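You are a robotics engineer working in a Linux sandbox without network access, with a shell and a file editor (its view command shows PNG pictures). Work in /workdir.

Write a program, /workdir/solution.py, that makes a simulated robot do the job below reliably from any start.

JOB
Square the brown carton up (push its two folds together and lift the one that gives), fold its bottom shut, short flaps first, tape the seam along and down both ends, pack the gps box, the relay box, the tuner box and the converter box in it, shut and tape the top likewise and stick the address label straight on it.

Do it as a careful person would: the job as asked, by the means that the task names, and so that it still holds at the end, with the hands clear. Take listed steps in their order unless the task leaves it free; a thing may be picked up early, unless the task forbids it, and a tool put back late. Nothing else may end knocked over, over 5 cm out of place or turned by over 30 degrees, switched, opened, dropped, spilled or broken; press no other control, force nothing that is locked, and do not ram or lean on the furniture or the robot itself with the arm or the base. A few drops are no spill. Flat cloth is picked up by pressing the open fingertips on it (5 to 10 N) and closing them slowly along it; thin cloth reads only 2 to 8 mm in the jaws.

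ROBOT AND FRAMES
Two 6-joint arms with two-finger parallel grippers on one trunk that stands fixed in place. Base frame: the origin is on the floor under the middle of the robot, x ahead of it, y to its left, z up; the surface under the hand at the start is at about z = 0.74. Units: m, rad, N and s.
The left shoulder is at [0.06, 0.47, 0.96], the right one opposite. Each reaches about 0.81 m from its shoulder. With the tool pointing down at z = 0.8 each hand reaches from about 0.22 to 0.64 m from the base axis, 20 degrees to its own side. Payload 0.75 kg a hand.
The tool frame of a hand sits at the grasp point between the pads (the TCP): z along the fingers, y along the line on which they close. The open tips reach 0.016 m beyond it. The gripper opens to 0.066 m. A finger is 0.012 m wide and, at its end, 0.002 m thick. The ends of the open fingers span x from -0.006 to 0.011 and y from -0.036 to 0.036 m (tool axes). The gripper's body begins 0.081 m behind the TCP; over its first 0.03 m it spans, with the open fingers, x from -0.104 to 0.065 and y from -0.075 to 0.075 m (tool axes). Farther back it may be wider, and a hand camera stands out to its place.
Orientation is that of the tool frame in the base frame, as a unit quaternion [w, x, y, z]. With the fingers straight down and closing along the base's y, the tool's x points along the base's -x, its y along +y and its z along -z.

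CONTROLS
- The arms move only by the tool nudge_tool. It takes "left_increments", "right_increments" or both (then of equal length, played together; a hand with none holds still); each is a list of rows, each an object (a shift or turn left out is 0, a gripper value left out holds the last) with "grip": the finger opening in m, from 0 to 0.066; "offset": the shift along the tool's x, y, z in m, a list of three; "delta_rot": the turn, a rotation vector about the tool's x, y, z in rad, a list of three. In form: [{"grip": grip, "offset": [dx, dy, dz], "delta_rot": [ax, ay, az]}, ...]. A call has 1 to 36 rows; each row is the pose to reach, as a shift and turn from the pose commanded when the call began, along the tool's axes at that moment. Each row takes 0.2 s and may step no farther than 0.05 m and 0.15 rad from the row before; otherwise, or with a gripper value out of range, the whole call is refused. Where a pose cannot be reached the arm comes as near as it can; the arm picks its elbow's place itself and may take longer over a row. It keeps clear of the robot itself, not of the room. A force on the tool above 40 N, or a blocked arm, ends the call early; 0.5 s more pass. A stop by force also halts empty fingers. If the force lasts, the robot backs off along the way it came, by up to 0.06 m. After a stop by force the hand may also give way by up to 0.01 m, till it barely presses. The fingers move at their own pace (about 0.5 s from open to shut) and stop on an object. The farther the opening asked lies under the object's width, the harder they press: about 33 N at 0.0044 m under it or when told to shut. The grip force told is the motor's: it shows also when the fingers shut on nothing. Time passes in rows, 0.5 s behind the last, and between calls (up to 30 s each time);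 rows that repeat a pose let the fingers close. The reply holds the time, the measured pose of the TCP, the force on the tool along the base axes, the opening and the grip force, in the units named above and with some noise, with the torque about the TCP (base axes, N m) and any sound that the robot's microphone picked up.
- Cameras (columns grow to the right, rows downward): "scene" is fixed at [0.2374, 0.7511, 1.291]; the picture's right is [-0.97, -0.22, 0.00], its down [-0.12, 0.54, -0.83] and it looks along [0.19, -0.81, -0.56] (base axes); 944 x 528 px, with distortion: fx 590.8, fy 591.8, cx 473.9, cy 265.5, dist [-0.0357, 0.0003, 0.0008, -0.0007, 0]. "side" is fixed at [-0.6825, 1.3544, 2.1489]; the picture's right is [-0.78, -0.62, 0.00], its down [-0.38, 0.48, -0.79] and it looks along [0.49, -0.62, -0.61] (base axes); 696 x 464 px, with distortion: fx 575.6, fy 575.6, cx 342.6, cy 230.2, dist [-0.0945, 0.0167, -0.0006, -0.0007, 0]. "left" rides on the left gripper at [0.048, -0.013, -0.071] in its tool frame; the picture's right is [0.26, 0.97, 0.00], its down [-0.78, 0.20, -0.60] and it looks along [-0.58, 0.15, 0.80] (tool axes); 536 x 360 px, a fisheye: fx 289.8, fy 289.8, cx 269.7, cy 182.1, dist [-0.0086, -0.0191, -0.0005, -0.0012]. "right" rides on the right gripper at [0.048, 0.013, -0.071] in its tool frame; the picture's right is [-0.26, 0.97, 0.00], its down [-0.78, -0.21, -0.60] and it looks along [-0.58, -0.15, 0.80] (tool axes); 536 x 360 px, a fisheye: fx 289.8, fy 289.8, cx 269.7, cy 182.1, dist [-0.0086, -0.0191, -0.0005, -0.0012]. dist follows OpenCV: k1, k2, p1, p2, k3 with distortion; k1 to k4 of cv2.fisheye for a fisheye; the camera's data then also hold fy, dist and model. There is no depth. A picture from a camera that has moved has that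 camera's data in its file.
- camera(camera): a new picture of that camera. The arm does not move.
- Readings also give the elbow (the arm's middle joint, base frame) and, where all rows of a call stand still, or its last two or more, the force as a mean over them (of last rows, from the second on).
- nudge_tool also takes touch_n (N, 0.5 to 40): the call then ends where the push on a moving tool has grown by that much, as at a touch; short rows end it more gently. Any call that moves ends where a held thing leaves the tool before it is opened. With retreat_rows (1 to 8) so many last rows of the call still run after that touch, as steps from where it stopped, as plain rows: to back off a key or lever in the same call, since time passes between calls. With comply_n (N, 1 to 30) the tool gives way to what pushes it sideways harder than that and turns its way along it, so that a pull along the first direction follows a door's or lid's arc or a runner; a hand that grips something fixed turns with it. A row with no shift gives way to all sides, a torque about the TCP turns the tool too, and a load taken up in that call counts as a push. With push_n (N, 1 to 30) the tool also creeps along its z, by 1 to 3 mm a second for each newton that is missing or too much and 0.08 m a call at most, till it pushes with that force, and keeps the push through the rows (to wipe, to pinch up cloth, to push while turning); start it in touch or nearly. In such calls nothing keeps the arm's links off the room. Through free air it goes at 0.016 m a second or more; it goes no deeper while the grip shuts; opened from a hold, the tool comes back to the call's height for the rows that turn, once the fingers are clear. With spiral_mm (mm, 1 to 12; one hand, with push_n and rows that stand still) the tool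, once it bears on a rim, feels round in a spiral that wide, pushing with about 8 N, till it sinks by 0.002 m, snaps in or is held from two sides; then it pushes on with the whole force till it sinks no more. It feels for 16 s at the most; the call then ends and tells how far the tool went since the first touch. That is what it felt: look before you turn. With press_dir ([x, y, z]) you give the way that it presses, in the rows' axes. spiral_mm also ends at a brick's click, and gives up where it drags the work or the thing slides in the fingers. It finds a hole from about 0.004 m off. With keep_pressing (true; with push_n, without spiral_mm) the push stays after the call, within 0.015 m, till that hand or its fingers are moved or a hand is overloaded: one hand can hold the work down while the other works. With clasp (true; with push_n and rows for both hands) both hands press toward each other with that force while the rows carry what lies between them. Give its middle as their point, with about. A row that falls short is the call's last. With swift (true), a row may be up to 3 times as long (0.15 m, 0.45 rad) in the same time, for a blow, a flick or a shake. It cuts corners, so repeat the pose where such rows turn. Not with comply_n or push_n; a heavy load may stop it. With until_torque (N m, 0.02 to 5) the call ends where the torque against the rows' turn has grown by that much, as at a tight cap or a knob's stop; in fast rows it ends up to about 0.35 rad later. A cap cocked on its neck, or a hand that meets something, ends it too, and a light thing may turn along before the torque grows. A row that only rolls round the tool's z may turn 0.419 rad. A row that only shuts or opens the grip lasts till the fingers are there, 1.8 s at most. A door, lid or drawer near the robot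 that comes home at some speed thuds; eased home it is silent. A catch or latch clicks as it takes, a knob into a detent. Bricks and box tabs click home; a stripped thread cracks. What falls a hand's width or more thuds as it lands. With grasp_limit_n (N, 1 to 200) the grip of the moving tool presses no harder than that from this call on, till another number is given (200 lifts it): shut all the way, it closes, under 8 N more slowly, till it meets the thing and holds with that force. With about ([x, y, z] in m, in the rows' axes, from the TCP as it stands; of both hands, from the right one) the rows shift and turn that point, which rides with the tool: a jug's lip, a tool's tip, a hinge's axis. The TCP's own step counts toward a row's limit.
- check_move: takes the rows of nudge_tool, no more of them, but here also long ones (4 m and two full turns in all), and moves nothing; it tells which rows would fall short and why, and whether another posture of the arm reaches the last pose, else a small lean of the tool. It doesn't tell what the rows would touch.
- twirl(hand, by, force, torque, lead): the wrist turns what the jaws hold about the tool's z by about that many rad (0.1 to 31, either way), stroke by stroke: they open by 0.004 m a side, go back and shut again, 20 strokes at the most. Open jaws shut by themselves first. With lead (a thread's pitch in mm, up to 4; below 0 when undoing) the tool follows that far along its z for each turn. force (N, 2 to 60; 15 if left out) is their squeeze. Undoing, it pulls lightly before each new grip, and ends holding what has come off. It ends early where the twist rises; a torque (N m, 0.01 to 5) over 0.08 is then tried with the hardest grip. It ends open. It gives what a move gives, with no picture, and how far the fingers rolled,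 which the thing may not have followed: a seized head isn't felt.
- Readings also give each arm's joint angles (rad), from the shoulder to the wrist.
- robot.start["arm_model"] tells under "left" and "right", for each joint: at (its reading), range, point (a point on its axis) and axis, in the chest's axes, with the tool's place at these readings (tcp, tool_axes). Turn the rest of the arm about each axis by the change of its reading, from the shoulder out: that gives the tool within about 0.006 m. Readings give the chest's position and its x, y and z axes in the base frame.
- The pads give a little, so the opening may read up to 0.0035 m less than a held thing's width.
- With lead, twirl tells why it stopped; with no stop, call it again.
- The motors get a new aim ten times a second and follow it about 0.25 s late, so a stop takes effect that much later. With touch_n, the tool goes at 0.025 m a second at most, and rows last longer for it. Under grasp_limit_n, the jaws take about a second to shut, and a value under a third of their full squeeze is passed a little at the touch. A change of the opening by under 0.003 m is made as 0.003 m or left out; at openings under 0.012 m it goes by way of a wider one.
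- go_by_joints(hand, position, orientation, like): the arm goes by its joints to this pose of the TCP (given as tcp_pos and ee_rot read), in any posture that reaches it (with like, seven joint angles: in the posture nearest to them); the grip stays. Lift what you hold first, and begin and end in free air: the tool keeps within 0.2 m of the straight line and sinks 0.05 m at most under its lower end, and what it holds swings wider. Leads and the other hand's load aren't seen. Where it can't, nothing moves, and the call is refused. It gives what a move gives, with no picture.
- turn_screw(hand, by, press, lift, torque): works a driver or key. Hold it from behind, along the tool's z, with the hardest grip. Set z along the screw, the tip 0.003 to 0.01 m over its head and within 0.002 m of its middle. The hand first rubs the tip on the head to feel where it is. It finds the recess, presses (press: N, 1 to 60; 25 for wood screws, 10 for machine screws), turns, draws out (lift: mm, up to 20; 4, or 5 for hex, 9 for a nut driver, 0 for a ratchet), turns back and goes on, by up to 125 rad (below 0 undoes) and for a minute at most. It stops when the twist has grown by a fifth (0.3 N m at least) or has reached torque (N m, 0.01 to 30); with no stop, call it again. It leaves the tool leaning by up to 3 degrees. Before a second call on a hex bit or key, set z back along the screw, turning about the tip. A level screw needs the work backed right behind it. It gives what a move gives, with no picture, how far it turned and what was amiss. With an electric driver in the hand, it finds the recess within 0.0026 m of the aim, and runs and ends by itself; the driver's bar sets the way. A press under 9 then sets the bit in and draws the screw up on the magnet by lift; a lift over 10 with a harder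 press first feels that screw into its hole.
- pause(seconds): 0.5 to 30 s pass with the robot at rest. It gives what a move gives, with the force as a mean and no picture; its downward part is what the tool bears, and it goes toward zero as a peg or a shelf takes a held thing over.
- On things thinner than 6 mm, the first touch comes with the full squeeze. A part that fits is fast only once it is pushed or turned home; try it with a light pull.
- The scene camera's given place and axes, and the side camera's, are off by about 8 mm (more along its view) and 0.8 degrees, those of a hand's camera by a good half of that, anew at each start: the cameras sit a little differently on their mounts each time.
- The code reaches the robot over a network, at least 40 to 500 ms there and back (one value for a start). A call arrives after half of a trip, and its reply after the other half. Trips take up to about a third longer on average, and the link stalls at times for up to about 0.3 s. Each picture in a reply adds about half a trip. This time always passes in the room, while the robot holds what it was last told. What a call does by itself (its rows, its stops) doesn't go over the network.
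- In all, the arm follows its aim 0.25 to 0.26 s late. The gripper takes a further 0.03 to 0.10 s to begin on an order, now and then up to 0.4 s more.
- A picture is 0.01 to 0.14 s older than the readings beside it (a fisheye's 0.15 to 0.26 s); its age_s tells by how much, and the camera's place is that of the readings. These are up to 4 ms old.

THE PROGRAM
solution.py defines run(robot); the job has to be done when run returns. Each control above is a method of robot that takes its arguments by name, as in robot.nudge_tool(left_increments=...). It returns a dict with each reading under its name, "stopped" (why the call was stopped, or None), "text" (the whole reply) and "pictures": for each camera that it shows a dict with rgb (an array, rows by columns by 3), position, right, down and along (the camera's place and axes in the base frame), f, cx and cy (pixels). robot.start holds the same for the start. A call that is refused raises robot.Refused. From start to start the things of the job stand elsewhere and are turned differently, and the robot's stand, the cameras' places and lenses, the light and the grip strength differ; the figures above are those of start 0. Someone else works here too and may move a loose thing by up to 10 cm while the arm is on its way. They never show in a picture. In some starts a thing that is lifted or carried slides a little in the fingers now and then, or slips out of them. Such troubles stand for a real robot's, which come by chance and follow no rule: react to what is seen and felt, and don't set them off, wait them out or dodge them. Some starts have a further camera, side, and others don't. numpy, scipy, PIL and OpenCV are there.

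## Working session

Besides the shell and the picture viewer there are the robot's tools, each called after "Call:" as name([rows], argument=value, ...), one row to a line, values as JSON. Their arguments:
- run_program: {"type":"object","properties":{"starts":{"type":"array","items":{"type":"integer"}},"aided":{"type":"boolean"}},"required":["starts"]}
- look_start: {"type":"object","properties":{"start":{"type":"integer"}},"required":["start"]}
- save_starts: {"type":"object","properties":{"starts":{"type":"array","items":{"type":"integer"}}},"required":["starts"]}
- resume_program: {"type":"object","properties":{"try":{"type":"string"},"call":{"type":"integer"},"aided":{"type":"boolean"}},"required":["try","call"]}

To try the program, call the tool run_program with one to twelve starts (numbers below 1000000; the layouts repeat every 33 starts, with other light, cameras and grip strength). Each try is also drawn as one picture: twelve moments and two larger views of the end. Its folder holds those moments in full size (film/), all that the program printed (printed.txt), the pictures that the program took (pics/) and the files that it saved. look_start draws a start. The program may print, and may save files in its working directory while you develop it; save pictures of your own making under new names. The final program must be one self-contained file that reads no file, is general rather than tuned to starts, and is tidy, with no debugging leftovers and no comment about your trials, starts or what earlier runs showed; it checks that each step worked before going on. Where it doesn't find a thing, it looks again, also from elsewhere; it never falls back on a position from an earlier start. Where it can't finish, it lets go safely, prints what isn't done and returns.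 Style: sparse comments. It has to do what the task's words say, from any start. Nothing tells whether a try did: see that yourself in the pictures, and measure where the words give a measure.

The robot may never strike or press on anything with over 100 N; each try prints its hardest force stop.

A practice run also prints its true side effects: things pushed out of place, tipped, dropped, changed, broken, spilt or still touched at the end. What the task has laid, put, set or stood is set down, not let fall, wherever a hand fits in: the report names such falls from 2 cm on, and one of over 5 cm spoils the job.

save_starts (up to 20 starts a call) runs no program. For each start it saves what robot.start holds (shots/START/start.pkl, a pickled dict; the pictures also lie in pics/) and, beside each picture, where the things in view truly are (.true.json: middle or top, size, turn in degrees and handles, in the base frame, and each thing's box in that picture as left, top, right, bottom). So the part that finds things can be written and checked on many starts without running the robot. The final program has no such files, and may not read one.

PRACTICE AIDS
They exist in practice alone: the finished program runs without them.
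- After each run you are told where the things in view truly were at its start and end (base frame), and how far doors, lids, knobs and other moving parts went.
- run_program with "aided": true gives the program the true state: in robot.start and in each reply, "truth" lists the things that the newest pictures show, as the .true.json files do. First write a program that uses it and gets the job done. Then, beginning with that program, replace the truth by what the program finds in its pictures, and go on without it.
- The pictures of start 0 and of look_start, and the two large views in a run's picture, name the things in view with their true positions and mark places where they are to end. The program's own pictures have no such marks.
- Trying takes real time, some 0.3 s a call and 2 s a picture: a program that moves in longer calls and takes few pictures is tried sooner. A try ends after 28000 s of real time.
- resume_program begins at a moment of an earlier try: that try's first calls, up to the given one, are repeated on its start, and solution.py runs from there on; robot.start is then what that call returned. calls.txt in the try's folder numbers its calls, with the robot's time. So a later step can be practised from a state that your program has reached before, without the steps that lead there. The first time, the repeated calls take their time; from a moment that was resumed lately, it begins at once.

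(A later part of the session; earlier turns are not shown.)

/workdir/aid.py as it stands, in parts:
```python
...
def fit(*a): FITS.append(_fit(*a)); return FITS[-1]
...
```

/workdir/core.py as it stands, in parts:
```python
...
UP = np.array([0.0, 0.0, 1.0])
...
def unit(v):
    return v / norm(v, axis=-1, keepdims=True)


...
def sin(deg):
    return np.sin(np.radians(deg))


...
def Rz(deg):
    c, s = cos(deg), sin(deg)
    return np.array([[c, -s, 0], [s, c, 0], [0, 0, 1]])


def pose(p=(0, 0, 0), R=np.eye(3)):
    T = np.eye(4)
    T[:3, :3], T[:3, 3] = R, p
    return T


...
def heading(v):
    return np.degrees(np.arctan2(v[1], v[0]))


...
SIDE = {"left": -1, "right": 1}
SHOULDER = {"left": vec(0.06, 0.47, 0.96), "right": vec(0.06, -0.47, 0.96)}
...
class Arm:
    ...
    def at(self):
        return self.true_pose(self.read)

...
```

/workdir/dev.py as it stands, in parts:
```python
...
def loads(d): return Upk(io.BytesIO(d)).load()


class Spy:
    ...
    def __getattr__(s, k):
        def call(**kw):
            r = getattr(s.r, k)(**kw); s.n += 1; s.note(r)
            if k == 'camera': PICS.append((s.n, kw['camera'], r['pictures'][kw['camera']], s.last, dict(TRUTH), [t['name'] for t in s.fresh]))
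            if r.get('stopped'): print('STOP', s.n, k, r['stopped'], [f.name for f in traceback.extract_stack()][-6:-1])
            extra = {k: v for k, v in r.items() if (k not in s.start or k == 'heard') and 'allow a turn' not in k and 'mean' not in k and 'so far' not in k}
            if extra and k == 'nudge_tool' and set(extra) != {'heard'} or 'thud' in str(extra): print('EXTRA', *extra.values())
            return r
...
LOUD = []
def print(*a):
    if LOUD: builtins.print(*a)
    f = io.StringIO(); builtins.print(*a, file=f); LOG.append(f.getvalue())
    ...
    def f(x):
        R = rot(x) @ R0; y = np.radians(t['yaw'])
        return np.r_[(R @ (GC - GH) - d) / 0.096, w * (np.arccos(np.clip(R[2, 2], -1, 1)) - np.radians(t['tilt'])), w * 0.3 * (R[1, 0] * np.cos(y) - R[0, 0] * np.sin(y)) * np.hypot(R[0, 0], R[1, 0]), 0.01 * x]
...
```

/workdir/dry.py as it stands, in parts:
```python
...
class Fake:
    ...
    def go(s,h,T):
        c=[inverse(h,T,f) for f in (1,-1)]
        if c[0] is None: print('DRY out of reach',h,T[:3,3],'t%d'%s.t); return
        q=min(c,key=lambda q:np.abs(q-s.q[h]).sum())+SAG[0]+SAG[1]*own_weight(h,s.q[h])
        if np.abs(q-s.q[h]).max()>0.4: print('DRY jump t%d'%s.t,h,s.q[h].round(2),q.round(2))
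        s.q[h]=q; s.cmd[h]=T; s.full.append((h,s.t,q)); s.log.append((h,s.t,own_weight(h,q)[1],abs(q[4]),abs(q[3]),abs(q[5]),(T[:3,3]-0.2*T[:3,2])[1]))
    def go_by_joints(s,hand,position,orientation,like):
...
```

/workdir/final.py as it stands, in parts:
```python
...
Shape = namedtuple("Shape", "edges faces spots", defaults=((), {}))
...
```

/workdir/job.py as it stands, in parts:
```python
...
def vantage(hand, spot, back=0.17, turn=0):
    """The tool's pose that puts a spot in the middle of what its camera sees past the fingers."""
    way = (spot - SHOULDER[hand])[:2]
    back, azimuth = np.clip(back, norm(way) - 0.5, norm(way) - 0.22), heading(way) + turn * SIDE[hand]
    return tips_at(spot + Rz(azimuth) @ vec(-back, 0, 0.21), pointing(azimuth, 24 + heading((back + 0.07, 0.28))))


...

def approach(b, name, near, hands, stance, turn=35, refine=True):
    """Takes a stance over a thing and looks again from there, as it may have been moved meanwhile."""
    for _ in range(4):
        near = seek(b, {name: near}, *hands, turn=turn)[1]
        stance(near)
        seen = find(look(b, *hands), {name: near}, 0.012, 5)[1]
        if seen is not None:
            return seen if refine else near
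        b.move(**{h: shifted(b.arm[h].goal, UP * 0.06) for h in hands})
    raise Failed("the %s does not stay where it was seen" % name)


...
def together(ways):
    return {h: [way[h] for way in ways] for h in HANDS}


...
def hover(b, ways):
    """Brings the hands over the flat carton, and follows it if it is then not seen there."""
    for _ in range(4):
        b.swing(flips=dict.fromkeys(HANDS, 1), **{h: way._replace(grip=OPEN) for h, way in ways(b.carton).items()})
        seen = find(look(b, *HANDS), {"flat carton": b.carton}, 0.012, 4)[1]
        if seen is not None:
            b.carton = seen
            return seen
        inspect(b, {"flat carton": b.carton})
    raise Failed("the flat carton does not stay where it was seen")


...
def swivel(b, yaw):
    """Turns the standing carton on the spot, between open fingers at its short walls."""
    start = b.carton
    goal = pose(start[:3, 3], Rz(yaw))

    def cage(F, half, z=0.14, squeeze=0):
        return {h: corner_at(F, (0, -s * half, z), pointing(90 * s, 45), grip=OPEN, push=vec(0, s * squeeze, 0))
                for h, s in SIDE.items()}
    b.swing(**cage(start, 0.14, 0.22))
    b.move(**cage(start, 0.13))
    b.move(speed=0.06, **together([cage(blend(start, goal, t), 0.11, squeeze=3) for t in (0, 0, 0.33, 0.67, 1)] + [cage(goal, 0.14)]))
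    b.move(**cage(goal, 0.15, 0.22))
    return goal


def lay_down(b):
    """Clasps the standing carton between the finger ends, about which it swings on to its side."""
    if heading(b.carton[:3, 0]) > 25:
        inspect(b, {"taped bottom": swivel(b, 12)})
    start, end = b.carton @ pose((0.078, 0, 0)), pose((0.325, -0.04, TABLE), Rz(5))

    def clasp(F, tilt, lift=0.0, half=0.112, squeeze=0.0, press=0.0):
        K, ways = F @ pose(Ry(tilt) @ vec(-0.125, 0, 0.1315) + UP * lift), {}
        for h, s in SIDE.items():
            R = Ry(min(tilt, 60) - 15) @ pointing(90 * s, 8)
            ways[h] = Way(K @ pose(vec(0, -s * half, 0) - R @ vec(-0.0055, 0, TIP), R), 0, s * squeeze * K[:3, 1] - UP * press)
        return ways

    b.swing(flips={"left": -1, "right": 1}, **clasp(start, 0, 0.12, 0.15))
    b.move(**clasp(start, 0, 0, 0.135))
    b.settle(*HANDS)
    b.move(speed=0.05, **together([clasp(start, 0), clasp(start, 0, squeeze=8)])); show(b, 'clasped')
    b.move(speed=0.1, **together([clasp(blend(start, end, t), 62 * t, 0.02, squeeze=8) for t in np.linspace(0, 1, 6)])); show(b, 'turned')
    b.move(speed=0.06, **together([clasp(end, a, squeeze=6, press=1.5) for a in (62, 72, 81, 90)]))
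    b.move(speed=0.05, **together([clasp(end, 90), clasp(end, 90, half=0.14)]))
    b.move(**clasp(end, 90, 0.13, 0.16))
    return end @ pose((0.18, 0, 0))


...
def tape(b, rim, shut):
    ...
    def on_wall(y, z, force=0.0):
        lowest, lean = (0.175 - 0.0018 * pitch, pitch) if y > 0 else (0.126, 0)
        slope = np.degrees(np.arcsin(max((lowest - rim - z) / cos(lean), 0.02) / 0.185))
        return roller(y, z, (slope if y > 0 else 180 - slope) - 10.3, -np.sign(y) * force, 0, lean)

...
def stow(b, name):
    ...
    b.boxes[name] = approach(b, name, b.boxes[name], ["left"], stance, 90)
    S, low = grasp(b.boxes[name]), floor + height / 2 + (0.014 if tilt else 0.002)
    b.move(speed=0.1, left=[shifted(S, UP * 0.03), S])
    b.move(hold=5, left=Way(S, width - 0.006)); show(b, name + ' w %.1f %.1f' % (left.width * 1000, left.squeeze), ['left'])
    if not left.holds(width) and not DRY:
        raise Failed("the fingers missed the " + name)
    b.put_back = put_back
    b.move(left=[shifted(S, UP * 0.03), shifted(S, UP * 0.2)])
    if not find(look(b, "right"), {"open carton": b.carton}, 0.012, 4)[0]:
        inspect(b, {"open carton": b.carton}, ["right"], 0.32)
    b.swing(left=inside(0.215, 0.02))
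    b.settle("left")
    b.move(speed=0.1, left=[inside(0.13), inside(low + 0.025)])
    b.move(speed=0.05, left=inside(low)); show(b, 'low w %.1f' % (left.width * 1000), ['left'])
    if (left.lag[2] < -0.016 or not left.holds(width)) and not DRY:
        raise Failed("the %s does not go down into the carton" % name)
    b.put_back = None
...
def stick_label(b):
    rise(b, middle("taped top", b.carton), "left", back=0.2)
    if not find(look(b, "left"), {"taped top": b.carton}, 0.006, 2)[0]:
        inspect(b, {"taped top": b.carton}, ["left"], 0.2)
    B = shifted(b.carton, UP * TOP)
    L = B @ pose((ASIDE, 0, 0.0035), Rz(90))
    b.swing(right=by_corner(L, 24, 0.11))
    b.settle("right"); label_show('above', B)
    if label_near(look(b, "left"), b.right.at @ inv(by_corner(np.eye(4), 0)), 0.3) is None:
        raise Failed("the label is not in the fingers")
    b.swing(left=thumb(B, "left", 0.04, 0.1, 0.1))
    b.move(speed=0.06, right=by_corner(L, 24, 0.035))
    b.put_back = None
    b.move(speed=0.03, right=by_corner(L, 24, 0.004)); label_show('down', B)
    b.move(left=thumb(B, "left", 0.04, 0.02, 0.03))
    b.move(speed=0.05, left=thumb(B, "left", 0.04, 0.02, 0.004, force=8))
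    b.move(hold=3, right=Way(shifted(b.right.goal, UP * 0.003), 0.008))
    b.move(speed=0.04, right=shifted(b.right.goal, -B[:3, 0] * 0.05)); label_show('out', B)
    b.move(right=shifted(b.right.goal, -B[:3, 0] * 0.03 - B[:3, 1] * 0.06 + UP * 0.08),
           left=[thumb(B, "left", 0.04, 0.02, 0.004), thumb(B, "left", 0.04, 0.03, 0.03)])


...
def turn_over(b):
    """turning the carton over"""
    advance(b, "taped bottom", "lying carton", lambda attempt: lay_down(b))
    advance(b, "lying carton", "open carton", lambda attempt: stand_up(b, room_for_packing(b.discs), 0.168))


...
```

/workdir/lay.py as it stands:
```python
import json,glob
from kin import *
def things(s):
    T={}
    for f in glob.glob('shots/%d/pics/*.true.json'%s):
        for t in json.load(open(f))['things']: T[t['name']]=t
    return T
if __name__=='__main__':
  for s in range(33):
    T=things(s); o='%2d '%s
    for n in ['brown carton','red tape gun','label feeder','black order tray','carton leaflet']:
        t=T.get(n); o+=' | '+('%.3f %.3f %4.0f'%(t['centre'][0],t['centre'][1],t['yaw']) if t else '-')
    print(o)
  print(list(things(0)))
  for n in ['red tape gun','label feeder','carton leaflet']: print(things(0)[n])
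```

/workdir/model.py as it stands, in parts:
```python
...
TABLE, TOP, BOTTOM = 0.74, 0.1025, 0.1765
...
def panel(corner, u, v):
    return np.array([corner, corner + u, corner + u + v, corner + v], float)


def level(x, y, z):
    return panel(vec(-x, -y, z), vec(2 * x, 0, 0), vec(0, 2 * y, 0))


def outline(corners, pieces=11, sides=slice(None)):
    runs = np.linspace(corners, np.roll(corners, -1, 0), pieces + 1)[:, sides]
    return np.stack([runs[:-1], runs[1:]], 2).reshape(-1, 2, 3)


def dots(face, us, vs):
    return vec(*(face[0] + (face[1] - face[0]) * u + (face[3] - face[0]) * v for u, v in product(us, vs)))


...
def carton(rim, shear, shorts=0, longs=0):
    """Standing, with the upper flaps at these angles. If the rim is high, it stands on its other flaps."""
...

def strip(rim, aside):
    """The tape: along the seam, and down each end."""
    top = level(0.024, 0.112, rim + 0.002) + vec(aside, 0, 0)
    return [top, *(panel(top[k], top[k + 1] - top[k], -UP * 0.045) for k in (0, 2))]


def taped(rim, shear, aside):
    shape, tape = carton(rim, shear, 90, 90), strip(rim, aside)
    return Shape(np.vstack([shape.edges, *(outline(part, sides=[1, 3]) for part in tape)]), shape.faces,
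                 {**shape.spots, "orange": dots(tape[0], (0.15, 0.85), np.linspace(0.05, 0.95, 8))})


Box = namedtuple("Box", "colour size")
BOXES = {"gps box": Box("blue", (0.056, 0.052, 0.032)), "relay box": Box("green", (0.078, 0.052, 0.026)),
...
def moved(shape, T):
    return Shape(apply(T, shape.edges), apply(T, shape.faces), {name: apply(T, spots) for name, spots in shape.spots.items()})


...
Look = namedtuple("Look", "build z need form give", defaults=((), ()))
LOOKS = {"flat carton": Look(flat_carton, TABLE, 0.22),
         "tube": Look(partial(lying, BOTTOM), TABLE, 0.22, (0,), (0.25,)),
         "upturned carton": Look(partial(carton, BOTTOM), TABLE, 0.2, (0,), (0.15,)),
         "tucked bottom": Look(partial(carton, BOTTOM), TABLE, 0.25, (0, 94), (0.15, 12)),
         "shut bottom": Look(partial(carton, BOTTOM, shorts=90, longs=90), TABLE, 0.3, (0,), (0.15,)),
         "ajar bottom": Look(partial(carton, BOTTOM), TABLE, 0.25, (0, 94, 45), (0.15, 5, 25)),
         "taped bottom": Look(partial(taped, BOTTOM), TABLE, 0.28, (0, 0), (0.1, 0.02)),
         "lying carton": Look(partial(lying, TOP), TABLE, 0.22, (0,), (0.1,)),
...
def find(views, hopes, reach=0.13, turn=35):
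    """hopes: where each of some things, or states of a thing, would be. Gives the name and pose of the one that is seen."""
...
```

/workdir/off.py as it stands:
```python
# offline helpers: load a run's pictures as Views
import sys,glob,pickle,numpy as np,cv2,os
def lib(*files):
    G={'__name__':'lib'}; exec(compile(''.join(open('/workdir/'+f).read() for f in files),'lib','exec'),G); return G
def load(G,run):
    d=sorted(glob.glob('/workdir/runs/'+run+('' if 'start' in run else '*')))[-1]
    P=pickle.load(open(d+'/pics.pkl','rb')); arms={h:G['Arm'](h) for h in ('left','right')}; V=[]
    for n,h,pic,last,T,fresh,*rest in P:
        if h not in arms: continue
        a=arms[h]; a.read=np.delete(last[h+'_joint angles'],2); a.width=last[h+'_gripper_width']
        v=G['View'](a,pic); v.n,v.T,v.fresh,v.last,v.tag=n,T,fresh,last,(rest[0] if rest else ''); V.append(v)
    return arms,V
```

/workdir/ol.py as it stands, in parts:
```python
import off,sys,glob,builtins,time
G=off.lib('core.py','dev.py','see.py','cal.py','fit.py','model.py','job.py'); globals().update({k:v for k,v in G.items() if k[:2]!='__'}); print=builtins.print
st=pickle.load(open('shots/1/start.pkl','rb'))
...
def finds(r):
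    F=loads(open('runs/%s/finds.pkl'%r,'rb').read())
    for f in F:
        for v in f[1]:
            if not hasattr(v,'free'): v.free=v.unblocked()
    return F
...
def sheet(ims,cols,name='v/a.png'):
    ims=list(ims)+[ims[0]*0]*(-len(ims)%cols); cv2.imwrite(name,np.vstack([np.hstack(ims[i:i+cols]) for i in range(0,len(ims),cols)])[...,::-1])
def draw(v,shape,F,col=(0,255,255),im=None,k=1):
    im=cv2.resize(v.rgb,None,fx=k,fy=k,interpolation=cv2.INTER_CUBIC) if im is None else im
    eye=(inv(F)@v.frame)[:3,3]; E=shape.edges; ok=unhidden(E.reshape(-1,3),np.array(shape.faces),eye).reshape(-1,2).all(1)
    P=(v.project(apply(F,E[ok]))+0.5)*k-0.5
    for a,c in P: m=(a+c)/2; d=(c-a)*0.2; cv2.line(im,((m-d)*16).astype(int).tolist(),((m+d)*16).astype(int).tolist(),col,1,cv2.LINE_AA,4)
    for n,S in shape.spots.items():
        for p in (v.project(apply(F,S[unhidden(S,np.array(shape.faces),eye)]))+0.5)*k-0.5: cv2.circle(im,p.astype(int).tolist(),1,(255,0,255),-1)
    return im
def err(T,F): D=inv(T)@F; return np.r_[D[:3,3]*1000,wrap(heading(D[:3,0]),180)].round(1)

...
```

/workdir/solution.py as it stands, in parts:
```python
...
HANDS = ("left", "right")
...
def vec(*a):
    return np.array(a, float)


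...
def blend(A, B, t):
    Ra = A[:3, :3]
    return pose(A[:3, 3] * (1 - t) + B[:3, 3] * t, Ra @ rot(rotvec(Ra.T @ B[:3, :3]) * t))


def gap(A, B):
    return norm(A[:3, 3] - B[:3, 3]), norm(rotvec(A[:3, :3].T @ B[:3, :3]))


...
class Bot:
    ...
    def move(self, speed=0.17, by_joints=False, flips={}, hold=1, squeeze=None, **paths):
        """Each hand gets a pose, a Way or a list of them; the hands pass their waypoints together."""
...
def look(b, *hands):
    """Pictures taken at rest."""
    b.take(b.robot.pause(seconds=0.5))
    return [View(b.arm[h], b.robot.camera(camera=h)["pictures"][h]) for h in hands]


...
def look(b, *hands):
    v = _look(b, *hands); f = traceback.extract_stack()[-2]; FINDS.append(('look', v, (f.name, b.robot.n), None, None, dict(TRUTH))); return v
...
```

```bash
cd /workdir && for d in runs/141_* runs/142_*; do echo -n "${d#runs/} "; (grep -B3 -m1 "== make_bottom" $d/log.txt | grep seen | sed -E 's/.*\|//'; sed -n '/== make_bottom/,/seen lying/p' $d/log.txt | grep -E "find taped|seen taped|clasped|turned|seen lying" | head -5 | sed -E 's/ *find.*err/e/; s/ \[[0-9]+ t[0-9]+\]//; s/ F[-0-9]+,[-0-9]+,[-0-9]+//g; s/^(seen|clasped)[^|]*\|//; s/turned//; s/\|//') | sed -E 's/ [a-z]+=[-0-9]+//g; s/ +/ /g' | tr '\n' ';' | cut -c1-190; echo; done; ls runs/142_start57/film; python3 - <<'X'
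from ol import *
L=[f for f in finds('142_start57') if f[0]=='look']
ims=[v.rgb for f in L[-4:-2] for v in f[1]]
sheet([cv2.resize(i,None,fx=.8,fy=.8,interpolation=cv2.INTER_AREA) for i in ims],4)
X
```

```text
141_start40 ;e 28,-1,2 0.1 FAR; 296,-81,866 y-78 t90; 298,-81,866 y-78 t90; l1,1,1 r-3,3,-1 347,-38,976 y-85 t151; 458,-26,895 y-83 t180;

141_start45 ;e 19,-2,-2 0.3 FAR; 305,-83,861 y-80 t88; 309,-91,862 y-79 t88; l1,4,-2 r-6,6,0 358,-46,976 y-82 t149; 472,-32,895 y-81 t180;

141_start46 ;e -2,9,1 0.9; 309,-88,866 y-81 t90; 311,-85,866 y-81 t90; l-1,-2,1 r1,1,2 381,-43,960 y-87 t177; 453,-38,895 y-88 t180;

141_start47 ;e 28,1,2 0.3 FAR; 281,-80,866 y-79 t90; 283,-78,866 y-79 t90; l-1,-1,0 r0,4,-1 347,-40,977 y-85 t150; 473,-27,895 y-87 t180;

141_start48 ;e 3,-5,-1 -0.9; 334,-71,866 y-76 t90; 335,-72,866 y-76 t90; l1,1,0 r-1,2,1 374,-33,963 y-84 t178; 447,-23,895 y-85 t180;

141_start49 ;e -1,-7,1 -0.9; 298,-88,861 y-77 t88; 302,-95,861 y-75 t88; l2,3,-2 r-6,6,2 363,-41,953 y-81 t160; 443,-30,895 y-83 t180;

141_start50 ;e 22,6,2 0.1 FAR; 306,-84,861 y-77 t88; 307,-81,862 y-78 t88; l1,1,0 r-1,3,1 345,-42,969 y-84 t149; 457,-30,895 y-85 t180;

141_start51 ;e 18,-4,0 -0.4 FAR; 300,-79,866 y-77 t90; 303,-81,867 y-77 t90; l-1,1,2 r-1,1,-1 357,-34,977 y-85 t151; 465,-22,895 y-82 t180;

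141_start52  346,-111,866 y-42 t90;e -27,-6,-2 -0.7 FAR; 323,-73,866 y-77 t90; 326,-75,866 y-77 t90; l0,0,-1 r-1,2,-3 380,-31,940 y-83 t171; 452,-23,895 y-85 t180;

141_start53 ;e -1,1,1 0.4; 290,-83,866 y-80 t90; 292,-81,866 y-80 t90; l0,0,0 r-1,2,0 373,-38,958 y-86 t173; 450,-32,895 y-86 t180;

142_start54 ;e 1,2,0 0.9; 317,-85,866 y-78 t90; 318,-85,866 y-78 t90; l5,2,2 r-5,2,2 368,-40,957 y-83 t163; 449,-32,895 y-84 t180;

142_start55 ;e 28,-4,-1 -0.4 FAR; 279,-81,866 y-77 t90; 281,-80,867 y-77 t90; l-1,-2,0 r2,0,2 346,-33,978 y-84 t150; 451,-21,895 y-85 t180;

142_start56 ;e -20,-6,1 -0.6 FAR; 271,-88,866 y-74 t90;;;;

142_start57 ;e -29,5,1 -0.2 FAR; 306,-91,861 y-79 t88; 306,-84,861 y-80 t88; l9,10,-1 r8,-11,-2 373,-23,931 y-91 t127;

142_start58 ;e 1,-3,-1 -0.9; 298,-84,866 y-78 t90; 299,-82,866 y-79 t90; l2,1,1 r-2,4,0 366,-36,960 y-84 t163; 448,-29,895 y-85 t180;

142_start59 ;e -19,1,1 0.1 FAR; 276,-93,866 y-76 t90; 280,-96,866 y-76 t90; l0,1,2 r-2,5,1 374,-43,935 y-86 t159; 448,-35,895 y-88 t180;

142_start60 ;e -1,-2,-2 -0.1; 297,-81,866 y-79 t90; 299,-79,866 y-79 t90; l-1,0,1 r-1,1,-2 372,-34,961 y-85 t170; 449,-27,895 y-86 t180;

142_start61 ;e 3,0,-1 -0.1; 288,-88,866 y-75 t90; 291,-92,866 y-75 t90; l-1,0,0 r-2,4,1 373,-39,958 y-84 t168; 451,-30,895 y-86 t180;

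142_start62 ;e 4,-6,2 -1.2; 298,-83,866 y-77 t90; 299,-81,866 y-78 t90; l1,-1,3 r-1,0,0 369,-31,961 y-84 t178; 442,-23,895 y-86 t180;

142_start63 ;e 5,-2,1 -0.5; 272,-89,866 y-76 t90; 273,-89,866 y-76 t90; l-2,0,-1 r-1,2,2 368,-37,959 y-84 t174; 442,-27,895 y-85 t180;

00_0s.png
01_25s.png
02_41s.png
03_92s.png
04_117s.png
05_153s.png
06_186s.png
07_235s.png
08_289s.png
09_364s.png
10_437s.png
11_513s.png
```

```bash
cd /workdir && cat > t14.py <<'X'
from ol import *
ims=[]
for r in ('142_start55','142_start57'):
    F=[f for f in finds(r) if f[0]=='find' and list(f[2][0])==['taped bottom']][0]
    views,(hopes,reach,turn),(n,P),true=F[1],F[2],F[3],F[4]
    near=hopes['taped bottom']; b,z,need,form,give=LOOKS['taped bottom']
    a=fit(views,b,pose((*near[:2,3],z),near[:3,:3]),(reach,reach,.004,0,0,np.radians(turn),*give),form)
    c=fit(views,b,true[1],(.006,.006,.004,0,0,.05,*give),form)
    print(r,err(true[1],near),err(true[1],a.pose),a.form,a.score,a.support,'| true',err(true[1],c.pose),c.form,c.score,c.support)
    ims+=[draw(v,b(*a.form),a.pose) for v in views]
sheet(ims,2)
X
python3 t14.py
```

```text
142_start55 [38.6 -4.3 -0.5 -1. ] [28.1 -4.4 -0.5 -0.4] [-0.0027 -0.0249] 1216.0858448799954 [0.3956 0.8521 0.8664] | true [ 3.1 -4.4 -0.1 -0.7] [-0.0037 -0.    ] 1254.965748683557 [0.4302 0.8012 0.8655]
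142_start57 [ 9.4  3.9 -0.4  1. ] [-29.2   5.5   1.4  -0.2] [0.0076 0.0228] 1178.6057126719993 [0.4187 0.7442 0.931 ] | true [ 0.3  1.9 -2.2  0.5] [ 0.01   -0.0043] 864.9197325211596 [0.3075 0.7769 0.935 ]
```

View /workdir/v/a.png

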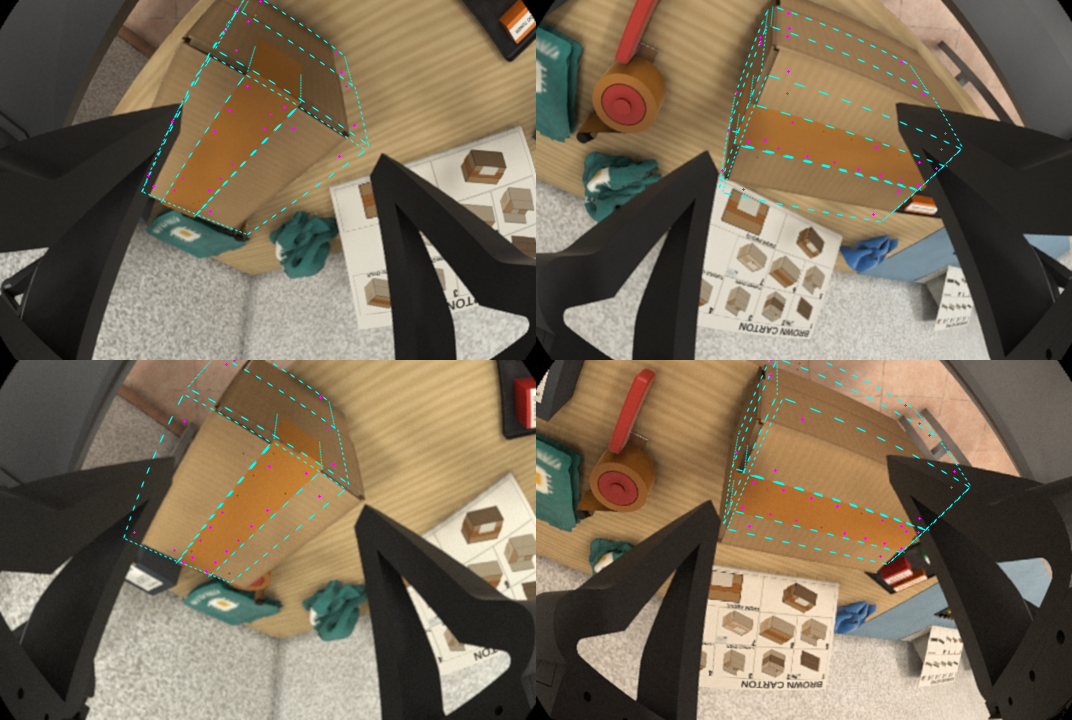

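```bash
cd /workdir && python3 - <<'X'
def sub(f,a,c,n=1):
    s=open(f).read(); assert s.count(a)==n,(s.count(a),a); open(f,'w').write(s.replace(a,c))
s=open('model.py').read(); a=s.index('def strip('); e=s.index('Box = namedtuple')
s=s[:a]+'''def taped(rim, shear):
    """The tape runs down each end, and hides the seam."""
    shape, top = carton(rim, shear, 90, 90), level(0.024, 0.112, rim + 0.002)
    tape = [top, *(panel(top[k], top[k + 1] - top[k], -UP * 0.045) for k in (0, 2))]
    bare = shape.edges[np.abs(carton(rim, 0, 90, 90).edges[..., 0]).max(1) > 0.003]
    return Shape(np.vstack([bare, *(outline(part, sides=[1, 3]) for part in tape)]), shape.faces,
                 {**shape.spots, "orange": dots(top, (0.15, 0.85), np.linspace(0.05, 0.95, 8))})


'''+s[e:]; s=s.replace('0.28, (0, 0), (0.1, 0.02))','0.28, (0,), (0.1,))'); open('model.py','w').write(s)
X
cat > t15.py <<'X'
from ol import *
for r in sorted(glob.glob('runs/14[12]_*')):
    o=r[5:8]+'/'+r[-2:]; prev=None
    for f in finds(r[5:]):
        if f[0]=='find' and f[3][0] and f[3][0].startswith('taped') and f[4]:
            views,(hopes,reach,turn),(n,P),true=f[1:5]; near=hopes[n]; b,z,need,form,give=LOOKS[n]
            a=fit(views,b,pose((*near[:2,3],z),near[:3,:3]),(reach,reach,min(.001*len(views)**2,.008),0,0,np.radians(turn),*give),form)
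            e=err(true[1],a.pose); o+=' %s%d:%d,%d/%.0f'%(n[6],len(views),e[0],e[1],a.support[0]*100)+('!%.2f'%a.support[1:].min() if a.support[1:].min()<.35 else '')
            if list(hopes)==['taped bottom'] and prev is not None: o+='[%d,%d>%d,%d]'%(*prev[:2,3]*1000,*true[1][:2,3]*1000)
            prev=true[1]
    print(o)
X
python3 t15.py
```

```text
141/40 b2:2,-3/61 b2:3,0/48[388,-59>371,-65] t2:2,-4/59 t2:2,-4/62 t2:2,-3/61 t2:2,-3/65 t1:2,-3/59 t2:2,-4/51 t2:2,-3/51
141/45 b2:-3,4/56 b2:-4,5/56 b2:-4,4/55 b2:-3,4/56 b2:-8,4/39[392,-63>380,-67]
141/46 b2:4,8/59 b2:-1,8/44[396,-71>384,-73] t2:4,7/66 t2:3,7/67 t2:3,6/66 t1:4,9/62 t2:3,7/54 t2:3,6/55
141/47 b2:2,-2/64 b2:4,0/44[383,-59>355,-63] t2:1,-2/67 t1:2,0/64 t2:1,-3/53 t2:2,-7/53
141/48 b2:1,-6/67 b2:3,-4/47[385,-58>408,-54] t2:1,-7/69 t1:1,-5/60 t2:0,-7/58 t2:0,-6/57
141/49 b2:0,-4/43!0.32 b2:0,-4/57 b2:-1,-7/41[392,-65>372,-70] t2:1,-3/64 t1:2,-1/59 t2:0,-8/54 t2:1,-4/54
141/50 b2:3,0/55 b2:0,2/35[383,-68>380,-67] t2:4,1/63 t2:4,0/62 t2:4,0/62 t2:4,0/63 t1:4,1/59 t2:4,0/52 t2:4,0/54
141/51 b2:-5,2/64 b2:-6,-2/49[396,-59>374,-61] t2:-5,1/68 t2:-6,1/69 t1:-6,1/67 t2:-6,1/54 t2:-6,1/52
141/52 b2:-6,-2/62 b2:-3,-6/47[397,-54>397,-55]
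141/53 b2:1,0/61 b2:0,1/50[390,-61>365,-67] t2:0,0/59 t2:0,0/68 t1:0,0/59 t2:1,0/55 t2:1,0/55
142/54 b2:2,1/63 b2:0,2/49[391,-69>392,-69] t2:2,1/71 t1:2,3/63 t2:2,1/55 t2:2,0/56
142/55 b2:0,-6/64 b2:3,-4/52[387,-55>353,-64] t2:1,-6/70 t1:1,-5/64 t2:1,-7/56 t2:1,-7/55
142/56 b2:0,-6/56 b2:2,-6/42[388,-59>345,-68] b2:3,-5/43 b2:3,-4/41 b2:3,-5/42
142/57 b2:0,1/56 b2:-4,3/35[389,-70>380,-74]
142/58 b2:-1,-2/59 b2:0,-3/46[389,-62>372,-65] t2:-1,-4/63 t1:0,-1/52 t2:-1,-5/50 t2:-1,-3/53
142/59 b2:4,0/54 b2:4,1/46[389,-65>350,-75] t2:4,0/58 t1:4,0/50 t2:4,0/44 t2:4,0/44
142/60 b2:-2,-2/64 b2:0,-2/49[388,-59>372,-64] t2:-2,-2/67 t1:-2,-1/62 t2:-2,-4/57 t2:-2,-4/56
142/61 b2:3,-3/55 b2:3,0/45[387,-63>363,-71] t2:4,-4/59 t1:5,-1/59 t2:3,-2/47 t2:4,-2/47
142/62 b2:0,-7/64 b2:3,-6/52[386,-60>372,-65] t2:0,-7/72 t1:0,-7/65 t2:1,-6/57 t2:1,-7/55
142/63 b2:5,-3/62 b2:5,-2/46[387,-62>346,-69] t2:4,-4/64 t1:4,-4/53 t2:3,-5/50 t2:3,-5/52
```

```bash
cd /workdir && grep -B3 -A3 "STOP 327" runs/142_start54/log.txt | cut -c1-260; grep -h "STOP.*blocked" runs/141*/log.txt | sed -E 's/.*row/row/; s/the arm was//; s/on something outside//; s/; the commanded pose is now the measured one//'; grep -A14 "MOVED 325" runs/142_start63/log.txt | cut -c1-140; cat > t16.py <<'X'
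from ol import *
b,z,need,form,give=LOOKS['flat carton']; A=[];N=[]; rg=np.random.default_rng(1)
for r in sorted(glob.glob('runs/14[12]_*')):
    L=[f for f in finds(r[5:]) if f[0]=='find' and list(f[2][0])==['flat carton'] and f[2][1]<0.02]
    for f in L[:1]+L[-1:]:
        near=f[2][0]['flat carton']; g=lambda F:fit(f[1],b,F,(.012,.012,.004,0,0,np.radians(4)),form)
        A.append(g(near).support[0])
        for d in (.03,.05,.08): a=rg.uniform(0,360); N.append((g(near@pose(Rz(a)[:,0]*d)).support[0],A[-1],d,a))
print(np.sort(A).round(2)); print(np.array(sorted(N))[::-1][:10].round(2))
X
python3 t16.py
```

```text
EXTRA 
   find converter box: ok (510 1.00 .79) err -1,3,2 1.1
EXTRA 
STOP 327 nudge_tool stopped in row 6 (right hand): the arm was blocked (upper arm on something outside); the commanded pose is now the measured one ['fill', 'pack', 'stow', 'move', 'play']
EXTRA  the arm was blocked (upper arm on something outside); the commanded pose is now the measured one
Letting go: stopped in row 6 (right hand): the arm was blocked (upper arm on something outside); the commanded pose is now the measured one
EXTRA 
row 6 (right hand):  blocked (upper arm ) ['pack', 'rise', 'swing', 'move', 'play']
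row 3 (right hand):  blocked (upper arm ) ['seek', 'rise', 'swing', 'move', 'play']
row 12 (right hand):  blocked (hand on the robot's body) ['make_top', 'close', 'tape', 'move', 'play']
row 6 (right hand):  blocked (upper arm ) ['pack', 'rise', 'swing', 'move', 'play']
row 9 (left hand):  blocked (hand ) ['make_bottom', 'close', 'tape', 'move', 'play']
row 6 (right hand):  blocked (upper arm ) ['pack', 'rise', 'swing', 'move', 'play']
row 6 (right hand):  blocked (upper arm ) ['pack', 'rise', 'swing', 'move', 'play']
MOVED 325 converter box [0.499, 0.232, 0.762] -71.0 [0.508, 0.237, 0.762] -73.0 0.12
STOP 325 nudge_tool stopped in row 5 (left hand): the held thing left the tool; the commanded pose is now the measured one ['fill', 'pack', 
EXTRA the held thing left the tool; the commanded pose is now the measured one
Letting go: stopped in row 5 (left hand): the held thing left the tool; the commanded pose is now the measured one
   find open carton: ok (669 .31 .97) err 6,1,2 0.6
seen open carton [335 t698] l0,-1,-1 F2,-4,0 r0,0,-2 F-1,-2,-2 |
   at [114. 264.  22.] -73.0 0
   inside red blue 0.031 green 0.073 orange 0.037 red 0.000
   find converter box: ok (294 .58 .95) err 6,-3,1 -0.1
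   find converter box: ok (566 .98 .95) err 4,-4,3 -0.2
converter box w 45.1 32.6 [349 t721] l0,-3,1 F0,0,3 |
   find open carton: ok (568 .57 .95) err 7,1,1 -0.2
low w 45.1 [357 t735] l-1,-3,0 F0,1,0 |
   find open carton: ok (702 .32 .97) err 6,1,1 0.2
seen open carton [363 t744] l-1,-2,-3 F2,-4,1 r1,1,-1 F-1,-2,-2 |
[0.2  0.28 0.29 0.31 0.32 0.32 0.32 0.34 0.35 0.36 0.37 0.37 0.37 0.37 0.38 0.38 0.39 0.39 0.39 0.39 0.4  0.4  0.4  0.41 0.41 0.42 0.42 0.43 0.43 0.43 0.43 0.44 0.45 0.46 0.47 0.47 0.5  0.5  0.53
 0.53]
[[  0.46   0.46   0.03 346.92]
 [  0.44   0.44   0.03  38.13]
 [  0.43   0.43   0.03  22.45]
 [  0.43   0.43   0.03  53.25]
 [  0.42   0.42   0.03 310.06]
 [  0.41   0.41   0.03 341.51]
 [  0.38   0.38   0.03 213.46]
 [  0.37   0.37   0.03 346.2 ]
 [  0.34   0.34   0.03 297.66]
 [  0.29   0.4    0.03  77.48]]
```

```bash
cd /workdir && grep -c "^EXTRA $" runs/14[12]_*/log.txt | sed 's/runs.//; s/.log.txt//' | tr '\n' ' '; grep -n -m3 -B2 "^EXTRA $" runs/142_start54/log.txt | cut -c1-140; python3 - <<'X'
from ol import *
for r in ('142_start54','142_start55','141_start53'):
    S=pickle.load(open('runs/%s/states.pkl'%r,'rb'))
    for e in S:
        if e[1].startswith(('gps box w','converter box w','low w')):
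            a=loads(e[2])['arm']['right']; print(r,e[0],e[1][:10],a.aim.round(2),a.read.round(2),a.at[:3,3].round(3))
X
```

```text
141_start40:50 141_start45:0 141_start46:66 141_start47:0 141_start48:0 141_start49:0 141_start50:0 141_start51:0 141_start52:0 141_start53:61 142_start54:76 142_start55:65 142_start56:0 142_start57:0 142_start58:42 142_start59:65 142_start60:42 142_start61:0 142_start62:65 142_start63:0 100-seen open carton [238 t493] l-1,-1,-2 F2,-3,1 r-1,1,0 F2,4,1 | rbf=92 454,21,792 y-95 t90
101-== turn_over [238 t493] l-1,-1,-2 F2,-3,1 r-1,1,0 F2,4,1 |
102:EXTRA 
103:EXTRA 
104-   find gps box: ok (380 .88 .96) err -3,-1,1 1.1
105:EXTRA 
142_start54 249 gps box w  [ 1.   -0.66  2.26 -0.02  1.04 -0.05] [ 0.99 -0.64  2.26 -0.02  1.04 -0.06] [ 0.206 -0.247  1.045]
142_start54 257 low w 51.2 [ 1.   -0.66  2.26 -0.02  1.04 -0.05] [ 0.99 -0.64  2.26 -0.02  1.04 -0.06] [ 0.206 -0.248  1.045]
142_start54 283 low w 51.2 [ 1.   -0.66  2.26 -0.02  1.04 -0.05] [ 0.99 -0.64  2.26 -0.02  1.04 -0.05] [ 0.206 -0.247  1.046]
142_start54 309 low w 34.7 [ 1.   -0.66  2.26 -0.02  1.04 -0.05] [ 1.   -0.64  2.26 -0.02  1.04 -0.05] [ 0.204 -0.246  1.045]
142_start54 349 converter  [ 1.   -0.66  2.25 -0.02  1.04 -0.05] [ 0.99 -0.64  2.26 -0.01  1.04 -0.06] [ 0.204 -0.246  1.045]
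142_start54 357 low w 45.4 [ 1.   -0.66  2.25 -0.02  1.04 -0.05] [ 0.99 -0.64  2.26 -0.01  1.04 -0.06] [ 0.204 -0.246  1.046]
142_start55 248 gps box w  [ 1.02 -0.65  2.25 -0.01  1.01  0.03] [ 1.02 -0.65  2.27 -0.    1.01  0.03] [ 0.2   -0.25   1.046]
142_start55 255 low w 51.1 [ 1.02 -0.65  2.25 -0.01  1.01  0.03] [ 1.02 -0.65  2.27 -0.    1.01  0.03] [ 0.2   -0.25   1.046]
142_start55 280 low w 51.4 [ 1.02 -0.65  2.25 -0.01  1.01  0.03] [ 1.02 -0.65  2.26 -0.01  1.01  0.03] [ 0.201 -0.249  1.049]
142_start55 306 low w 34.8 [ 1.02 -0.65  2.25 -0.01  1.02  0.03] [ 1.01 -0.66  2.27  0.    1.02  0.02] [ 0.2   -0.251  1.047]
142_start55 324 converter  [ 1.02 -0.66  2.25 -0.01  1.02  0.03] [ 1.01 -0.66  2.26 -0.    1.02  0.02] [ 0.201 -0.251  1.05 ]
142_start55 332 low w 45.5 [ 1.02 -0.66  2.25 -0.01  1.02  0.03] [ 1.01 -0.66  2.26 -0.    1.02  0.02] [ 0.201 -0.251  1.049]
141_start53 248 gps box w  [ 1.01 -0.67  2.27 -0.01  1.02 -0.  ] [ 1.   -0.65  2.27 -0.01  1.03 -0.  ] [ 0.202 -0.248  1.046]
141_start53 256 low w 51.2 [ 1.01 -0.67  2.27 -0.01  1.02 -0.  ] [ 1.   -0.65  2.27 -0.01  1.02 -0.  ] [ 0.202 -0.248  1.046]
141_start53 283 low w 51.2 [ 1.01 -0.67  2.26 -0.01  1.03 -0.  ] [ 1.   -0.65  2.27 -0.    1.02 -0.02] [ 0.202 -0.248  1.046]
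141_start53 310 low w 34.6 [ 1.01 -0.67  2.26 -0.01  1.02 -0.  ] [ 1.   -0.65  2.27 -0.02  1.02  0.  ] [ 0.203 -0.249  1.047]
141_start53 331 converter  [ 1.01 -0.67  2.26 -0.01  1.03 -0.  ] [ 1.   -0.65  2.26 -0.01  1.03 -0.01] [ 0.202 -0.248  1.048]
141_start53 339 low w 45.4 [ 1.01 -0.67  2.26 -0.01  1.03 -0.  ] [ 1.   -0.65  2.26 -0.01  1.03 -0.01] [ 0.203 -0.248  1.048]
```

```bash
cd /workdir && grep -B4 -A2 "robot's body" runs/141_start40/log.txt | cut -c1-150 | head -8; sed -i 's/N.append((g(near@pose(Rz(a)\[:,0\]\*d)).support\[0\],A\[-1\],d,a))/x=g(near@pose(Rz(a)[:,0]*d)); N.append((x.support[0]*(gap(x.pose,f[4][1])[0]>.014),A[-1],d,gap(x.pose,f[4][1])[0]))/' t16.py && python3 t16.py | tail -10 | tr '\n' ' '; python3 - <<'X'
def sub(f,a,c,n=1):
    s=open(f).read(); assert s.count(a)==n,(s.count(a),a); open(f,'w').write(s.replace(a,c))
sub('dev.py',"print('EXTRA', *extra.values())","print('EXTRA', *(v or k for k, v in extra.items()))")
sub('dry.py',"(T[:3,3]-0.2*T[:3,2])[1]))","min((T[:3,3]-0.2*T[:3,2])[1],SHOULDER[h][1]+0.3*np.sin(q[1])*np.sin(SIDE[h]*q[0]))))")
sub('job.py','''    back, azimuth = np.clip(back, norm(way) - 0.5, norm(way) - 0.22), heading(way) + turn * SIDE[hand]
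''','''    nearest = 0.22 + 0.11 * max(unit(way)[1], 0) * (hand == "right")  # Folded up more, its elbow would meet the wall.
    back, azimuth = np.clip(back, norm(way) - 0.5, norm(way) - nearest), heading(way) + turn * SIDE[hand]
''')
X
./go; LOW=-0.01 python3 dry.py 21 24 3 | cut -c1-170
```

```text
T stick 3.0 (128,-9) 16,126,-13 r1,6,-1 x-3 F11,-7  w22.0 rip
T down (127,-19) 11,126,-23 r1,5,-2 x-3 F6,-6  w22.0 
T down (127,-30) 6,126,-34 r1,5,-1 x-3 F9,-7  w22.0 
T down (126,-42) 1,127,-44 r1,4,-1 x-4 F9,-7  w22.0 
STOP 504 nudge_tool stopped in row 12 (right hand): the arm was blocked (hand on the robot's body); the commanded pose is now the measured one ['make_
EXTRA the arm was blocked (hand on the robot's body); the commanded pose is now the measured one
Letting go: stopped in row 12 (right hand): the arm was blocked (hand on the robot's body); the commanded pose is now the measured one
lying [509 t1114] r1,0,1 F-1,0,0 | ltf=98 rtf=98
[[0.29 0.4  0.03 0.02]  [0.28 0.36 0.03 0.02]  [0.27 0.43 0.05 0.05]  [0.27 0.42 0.05 0.05]  [0.26 0.39 0.03 0.03]  [0.26 0.5  0.03 0.02]  [0.26 0.39 0.03 0.03]  [0.25 0.53 0.08 0.09]  [0.25 0.37 0.05 0.05]  [0.25 0.39 0.05 0.02]] 21 t869 l M12.9@529 q5 2.65@81 r M13.7@854 q5 2.97@389 ymin -0.59@435 gun 12.9 13.2
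24 t870 l M13.7@44 q5 2.65@81 r M13.7@860 q5 2.97@390 ymin -0.59@435 gun 12.9 13.2
3 t870 l M12.9@527 q5 2.65@81 r M13.7@855 q5 2.97@390 ymin -0.59@435 gun 12.9 13.2
```

```bash
cd /workdir && cat > t17.py <<'X'
from ol import *
import collections
R=collections.defaultdict(list); rg=np.random.default_rng(1); t0=time.time()
LOOKS['flat carton']=LOOKS['flat carton']._replace(need=0.17)
for r in sorted(glob.glob('runs/142_*'))+sorted(glob.glob('runs/141_*'))[:4]:
    seen=collections.Counter()
    for f in finds(r[5:]):
        if f[0]!='find' or f[2][1]!=0.012 or not f[4]: continue
        (n,near),=f[2][0].items()
        if n.startswith(('shut','open')) or seen[n]>1: continue
        seen[n]+=1; T=f[4][1]
        def e(P): return 999 if P is None else 1000*norm(P[:2,3]-T[:2,3])
        d=Rz(rg.uniform(0,360))[:,0]*rg.uniform(.03,.1); far=near@pose(d,Rz(rg.uniform(-10,10)))
        a=find(f[1],{n:near},.1,20)[1]; c=find(f[1],{n:far},.1,20)[1]; l=find(f[1],{n:far},.012,5)[1]
        R[n[-3:]].append((e(f[3][1]),e(a),e(c),e(l)))
for k,v in R.items():
    v=np.array(v); print(k,len(v),'local max %.0f'%v[:,0].max(),'wide',np.sort(v[:,1])[-3:].round(),'moved wide',np.sort(v[:,2])[-4:].round(),'moved local wrong',((v[:,3]>14)&(v[:,3]<999)).sum())
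print(time.time()-t0)
X
python3 t17.py
```

```text
ton 27 local max 999 wide [ 9. 10. 10.] moved wide [ 9. 10. 10. 31.] moved local wrong 7
gun 26 local max 12 wide [10. 11. 12.] moved wide [999. 999. 999. 999.] moved local wrong 0
box 50 local max 18 wide [16. 18. 18.] moved wide [17. 18. 18. 27.] moved local wrong 19
bel 11 local max 13 wide [ 8.  9. 14.] moved wide [ 7.  7.  9. 14.] moved local wrong 0
124.97569727897644
```

```bash
cd /workdir && python3 - <<'X'
def sub(f,a,c,n=1):
    s=open(f).read(); assert s.count(a)==n,(s.count(a),a); open(f,'w').write(s.replace(a,c))
sub('job.py','''def approach(b, name, near, hands, stance, turn=35, refine=True):''','''def confirm(b, name, near, *hands):
    """Looks from where the hands are. Gives the thing's pose if it has not been moved."""
    seen = find(look(b, *hands), {name: near}, 0.1, 20)[1]
    return seen if seen is not None and np.all(np.less(gap(seen, near), (0.02, 0.12))) else None


def approach(b, name, near, hands, stance, turn=35, refine=True):''')
sub('job.py','''seen = find(look(b, *hands), {name: near}, 0.012, 5)[1]''','''seen = confirm(b, name, near, *hands)''')
sub('job.py','''seen = find(look(b, *HANDS), {"flat carton": b.carton}, 0.012, 4)[1]''','''seen = confirm(b, "flat carton", b.carton, *HANDS)''')
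sub('job.py','''if not find(look(b, "right"), {"open carton": b.carton}, 0.012, 4)[0]:''','''if confirm(b, "open carton", b.carton, "right") is None:''')
sub('job.py','''if not find(look(b, "left"), {"taped top": b.carton}, 0.006, 2)[0]:''','''if confirm(b, "taped top", b.carton, "left") is None:''')
sub('model.py','Look(flat_carton, TABLE, 0.22)','Look(flat_carton, TABLE, 0.17)')
sub('job.py','''    """Turns the standing carton on the spot, between open fingers at its short walls."""
    start = b.carton
    goal = pose(start[:3, 3], Rz(yaw))

    def cage(F, half, z=0.14, squeeze=0):''','''    """Between open fingers at its short walls, slides the standing carton away from the table's edge and turns it."""
    start = b.carton
    out = start @ pose((0, -np.clip((0.415 - start[0, 3]) / start[1, 0], 0, 0.05), 0))
    goal = pose((out[0, 3], -0.07, TABLE), Rz(yaw))

    def cage(F, half, z=0.115, squeeze=0):''')
sub('job.py','''together([cage(blend(start, goal, t), 0.11, squeeze=3) for t in (0, 0, 0.33, 0.67, 1)] + [cage(goal, 0.14)]))''',
'''together([cage(F, 0.11, squeeze=3) for F in (start, start, *(blend(out, goal, t / 3) for t in range(4)))]))
    b.move(speed=0.06, **cage(goal, 0.14))''')
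sub('job.py','''    start, end = b.carton @ pose((0.078, 0, 0)), pose((0.325, -0.04, TABLE), Rz(5))
''','''    start, end = b.carton @ pose((0.078, 0, 0)), pose((0.325, -0.04, TABLE), Rz(5))
    back = np.clip(start[0, 3] - 0.312, 0.1, 0.122)
''')
sub('job.py','vec(-0.125, 0, 0.1315)','vec(-back, 0, 0.1315)')
sub('job.py','0.175 - 0.0018 * pitch','0.177 - 0.0017 * pitch')
X
./go; for F in 20 30; do F=$F python3 dry.py 3 | cut -c1-170; done; grep -n "" solution.py | sed -n '/^1[56][0-9][0-9]:.*on_wall(wall/p' | cut -c1-100
```

```text
3 t872 l M12.9@529 q5 2.65@81 r M13.7@862 q5 2.89@392 ymin -0.59@437 gun 12.9 13.2
   DRY platform 1 t115 ['stand_up:1273'] <- == make_square [78 t108]
   DRY platform 2 t117 ['nip:1251'] <- == make_square [78 t108]
   DRY platform -4 t417 ['stand_up:1273'] <- seen lying carton [226 t
   DRY platform -4 t419 ['nip:1251'] <- seen lying carton [226 t
   DRY platform 6 t747 ['tape:1570'] <- gun up [392 t686] l15,-2
   DRY platform 4 t749 ['tape:1571'] <- gun up [392 t686] l15,-2
   DRY platform 5 t758 ['tape:1575'] <- gun up [392 t686] l15,-2
3 t870 l M12.9@529 q5 2.65@81 r M13.7@860 q5 2.89@392 ymin -0.59@437 gun 12.9 12.7
   DRY platform 1 t115 ['stand_up:1273'] <- == make_square [78 t108]
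   DRY platform 2 t117 ['nip:1251'] <- == make_square [78 t108]
   DRY platform -4 t417 ['stand_up:1273'] <- seen lying carton [226 t
   DRY platform -4 t419 ['nip:1251'] <- seen lying carton [226 t
1552:        b.move(speed=0.03, right=on_wall(wall, z, force)); say('up')
1574:        b.move(speed=0.025, right=on_wall(wall, z, max(force, 6))); say('down')
1575:    b.move(speed=0.04, right=[on_wall(wall + 0.006, -0.04), roller(wall + 0.014, -0.03, 50)]); 
```

```bash
cd /workdir && cat > x.py <<'X'
def exp(b):
    LOUD.append(1); turn_over(b)
X
X=x.py ./go 142_start56 200 'exp(b)'
```

```text
(no output)
```

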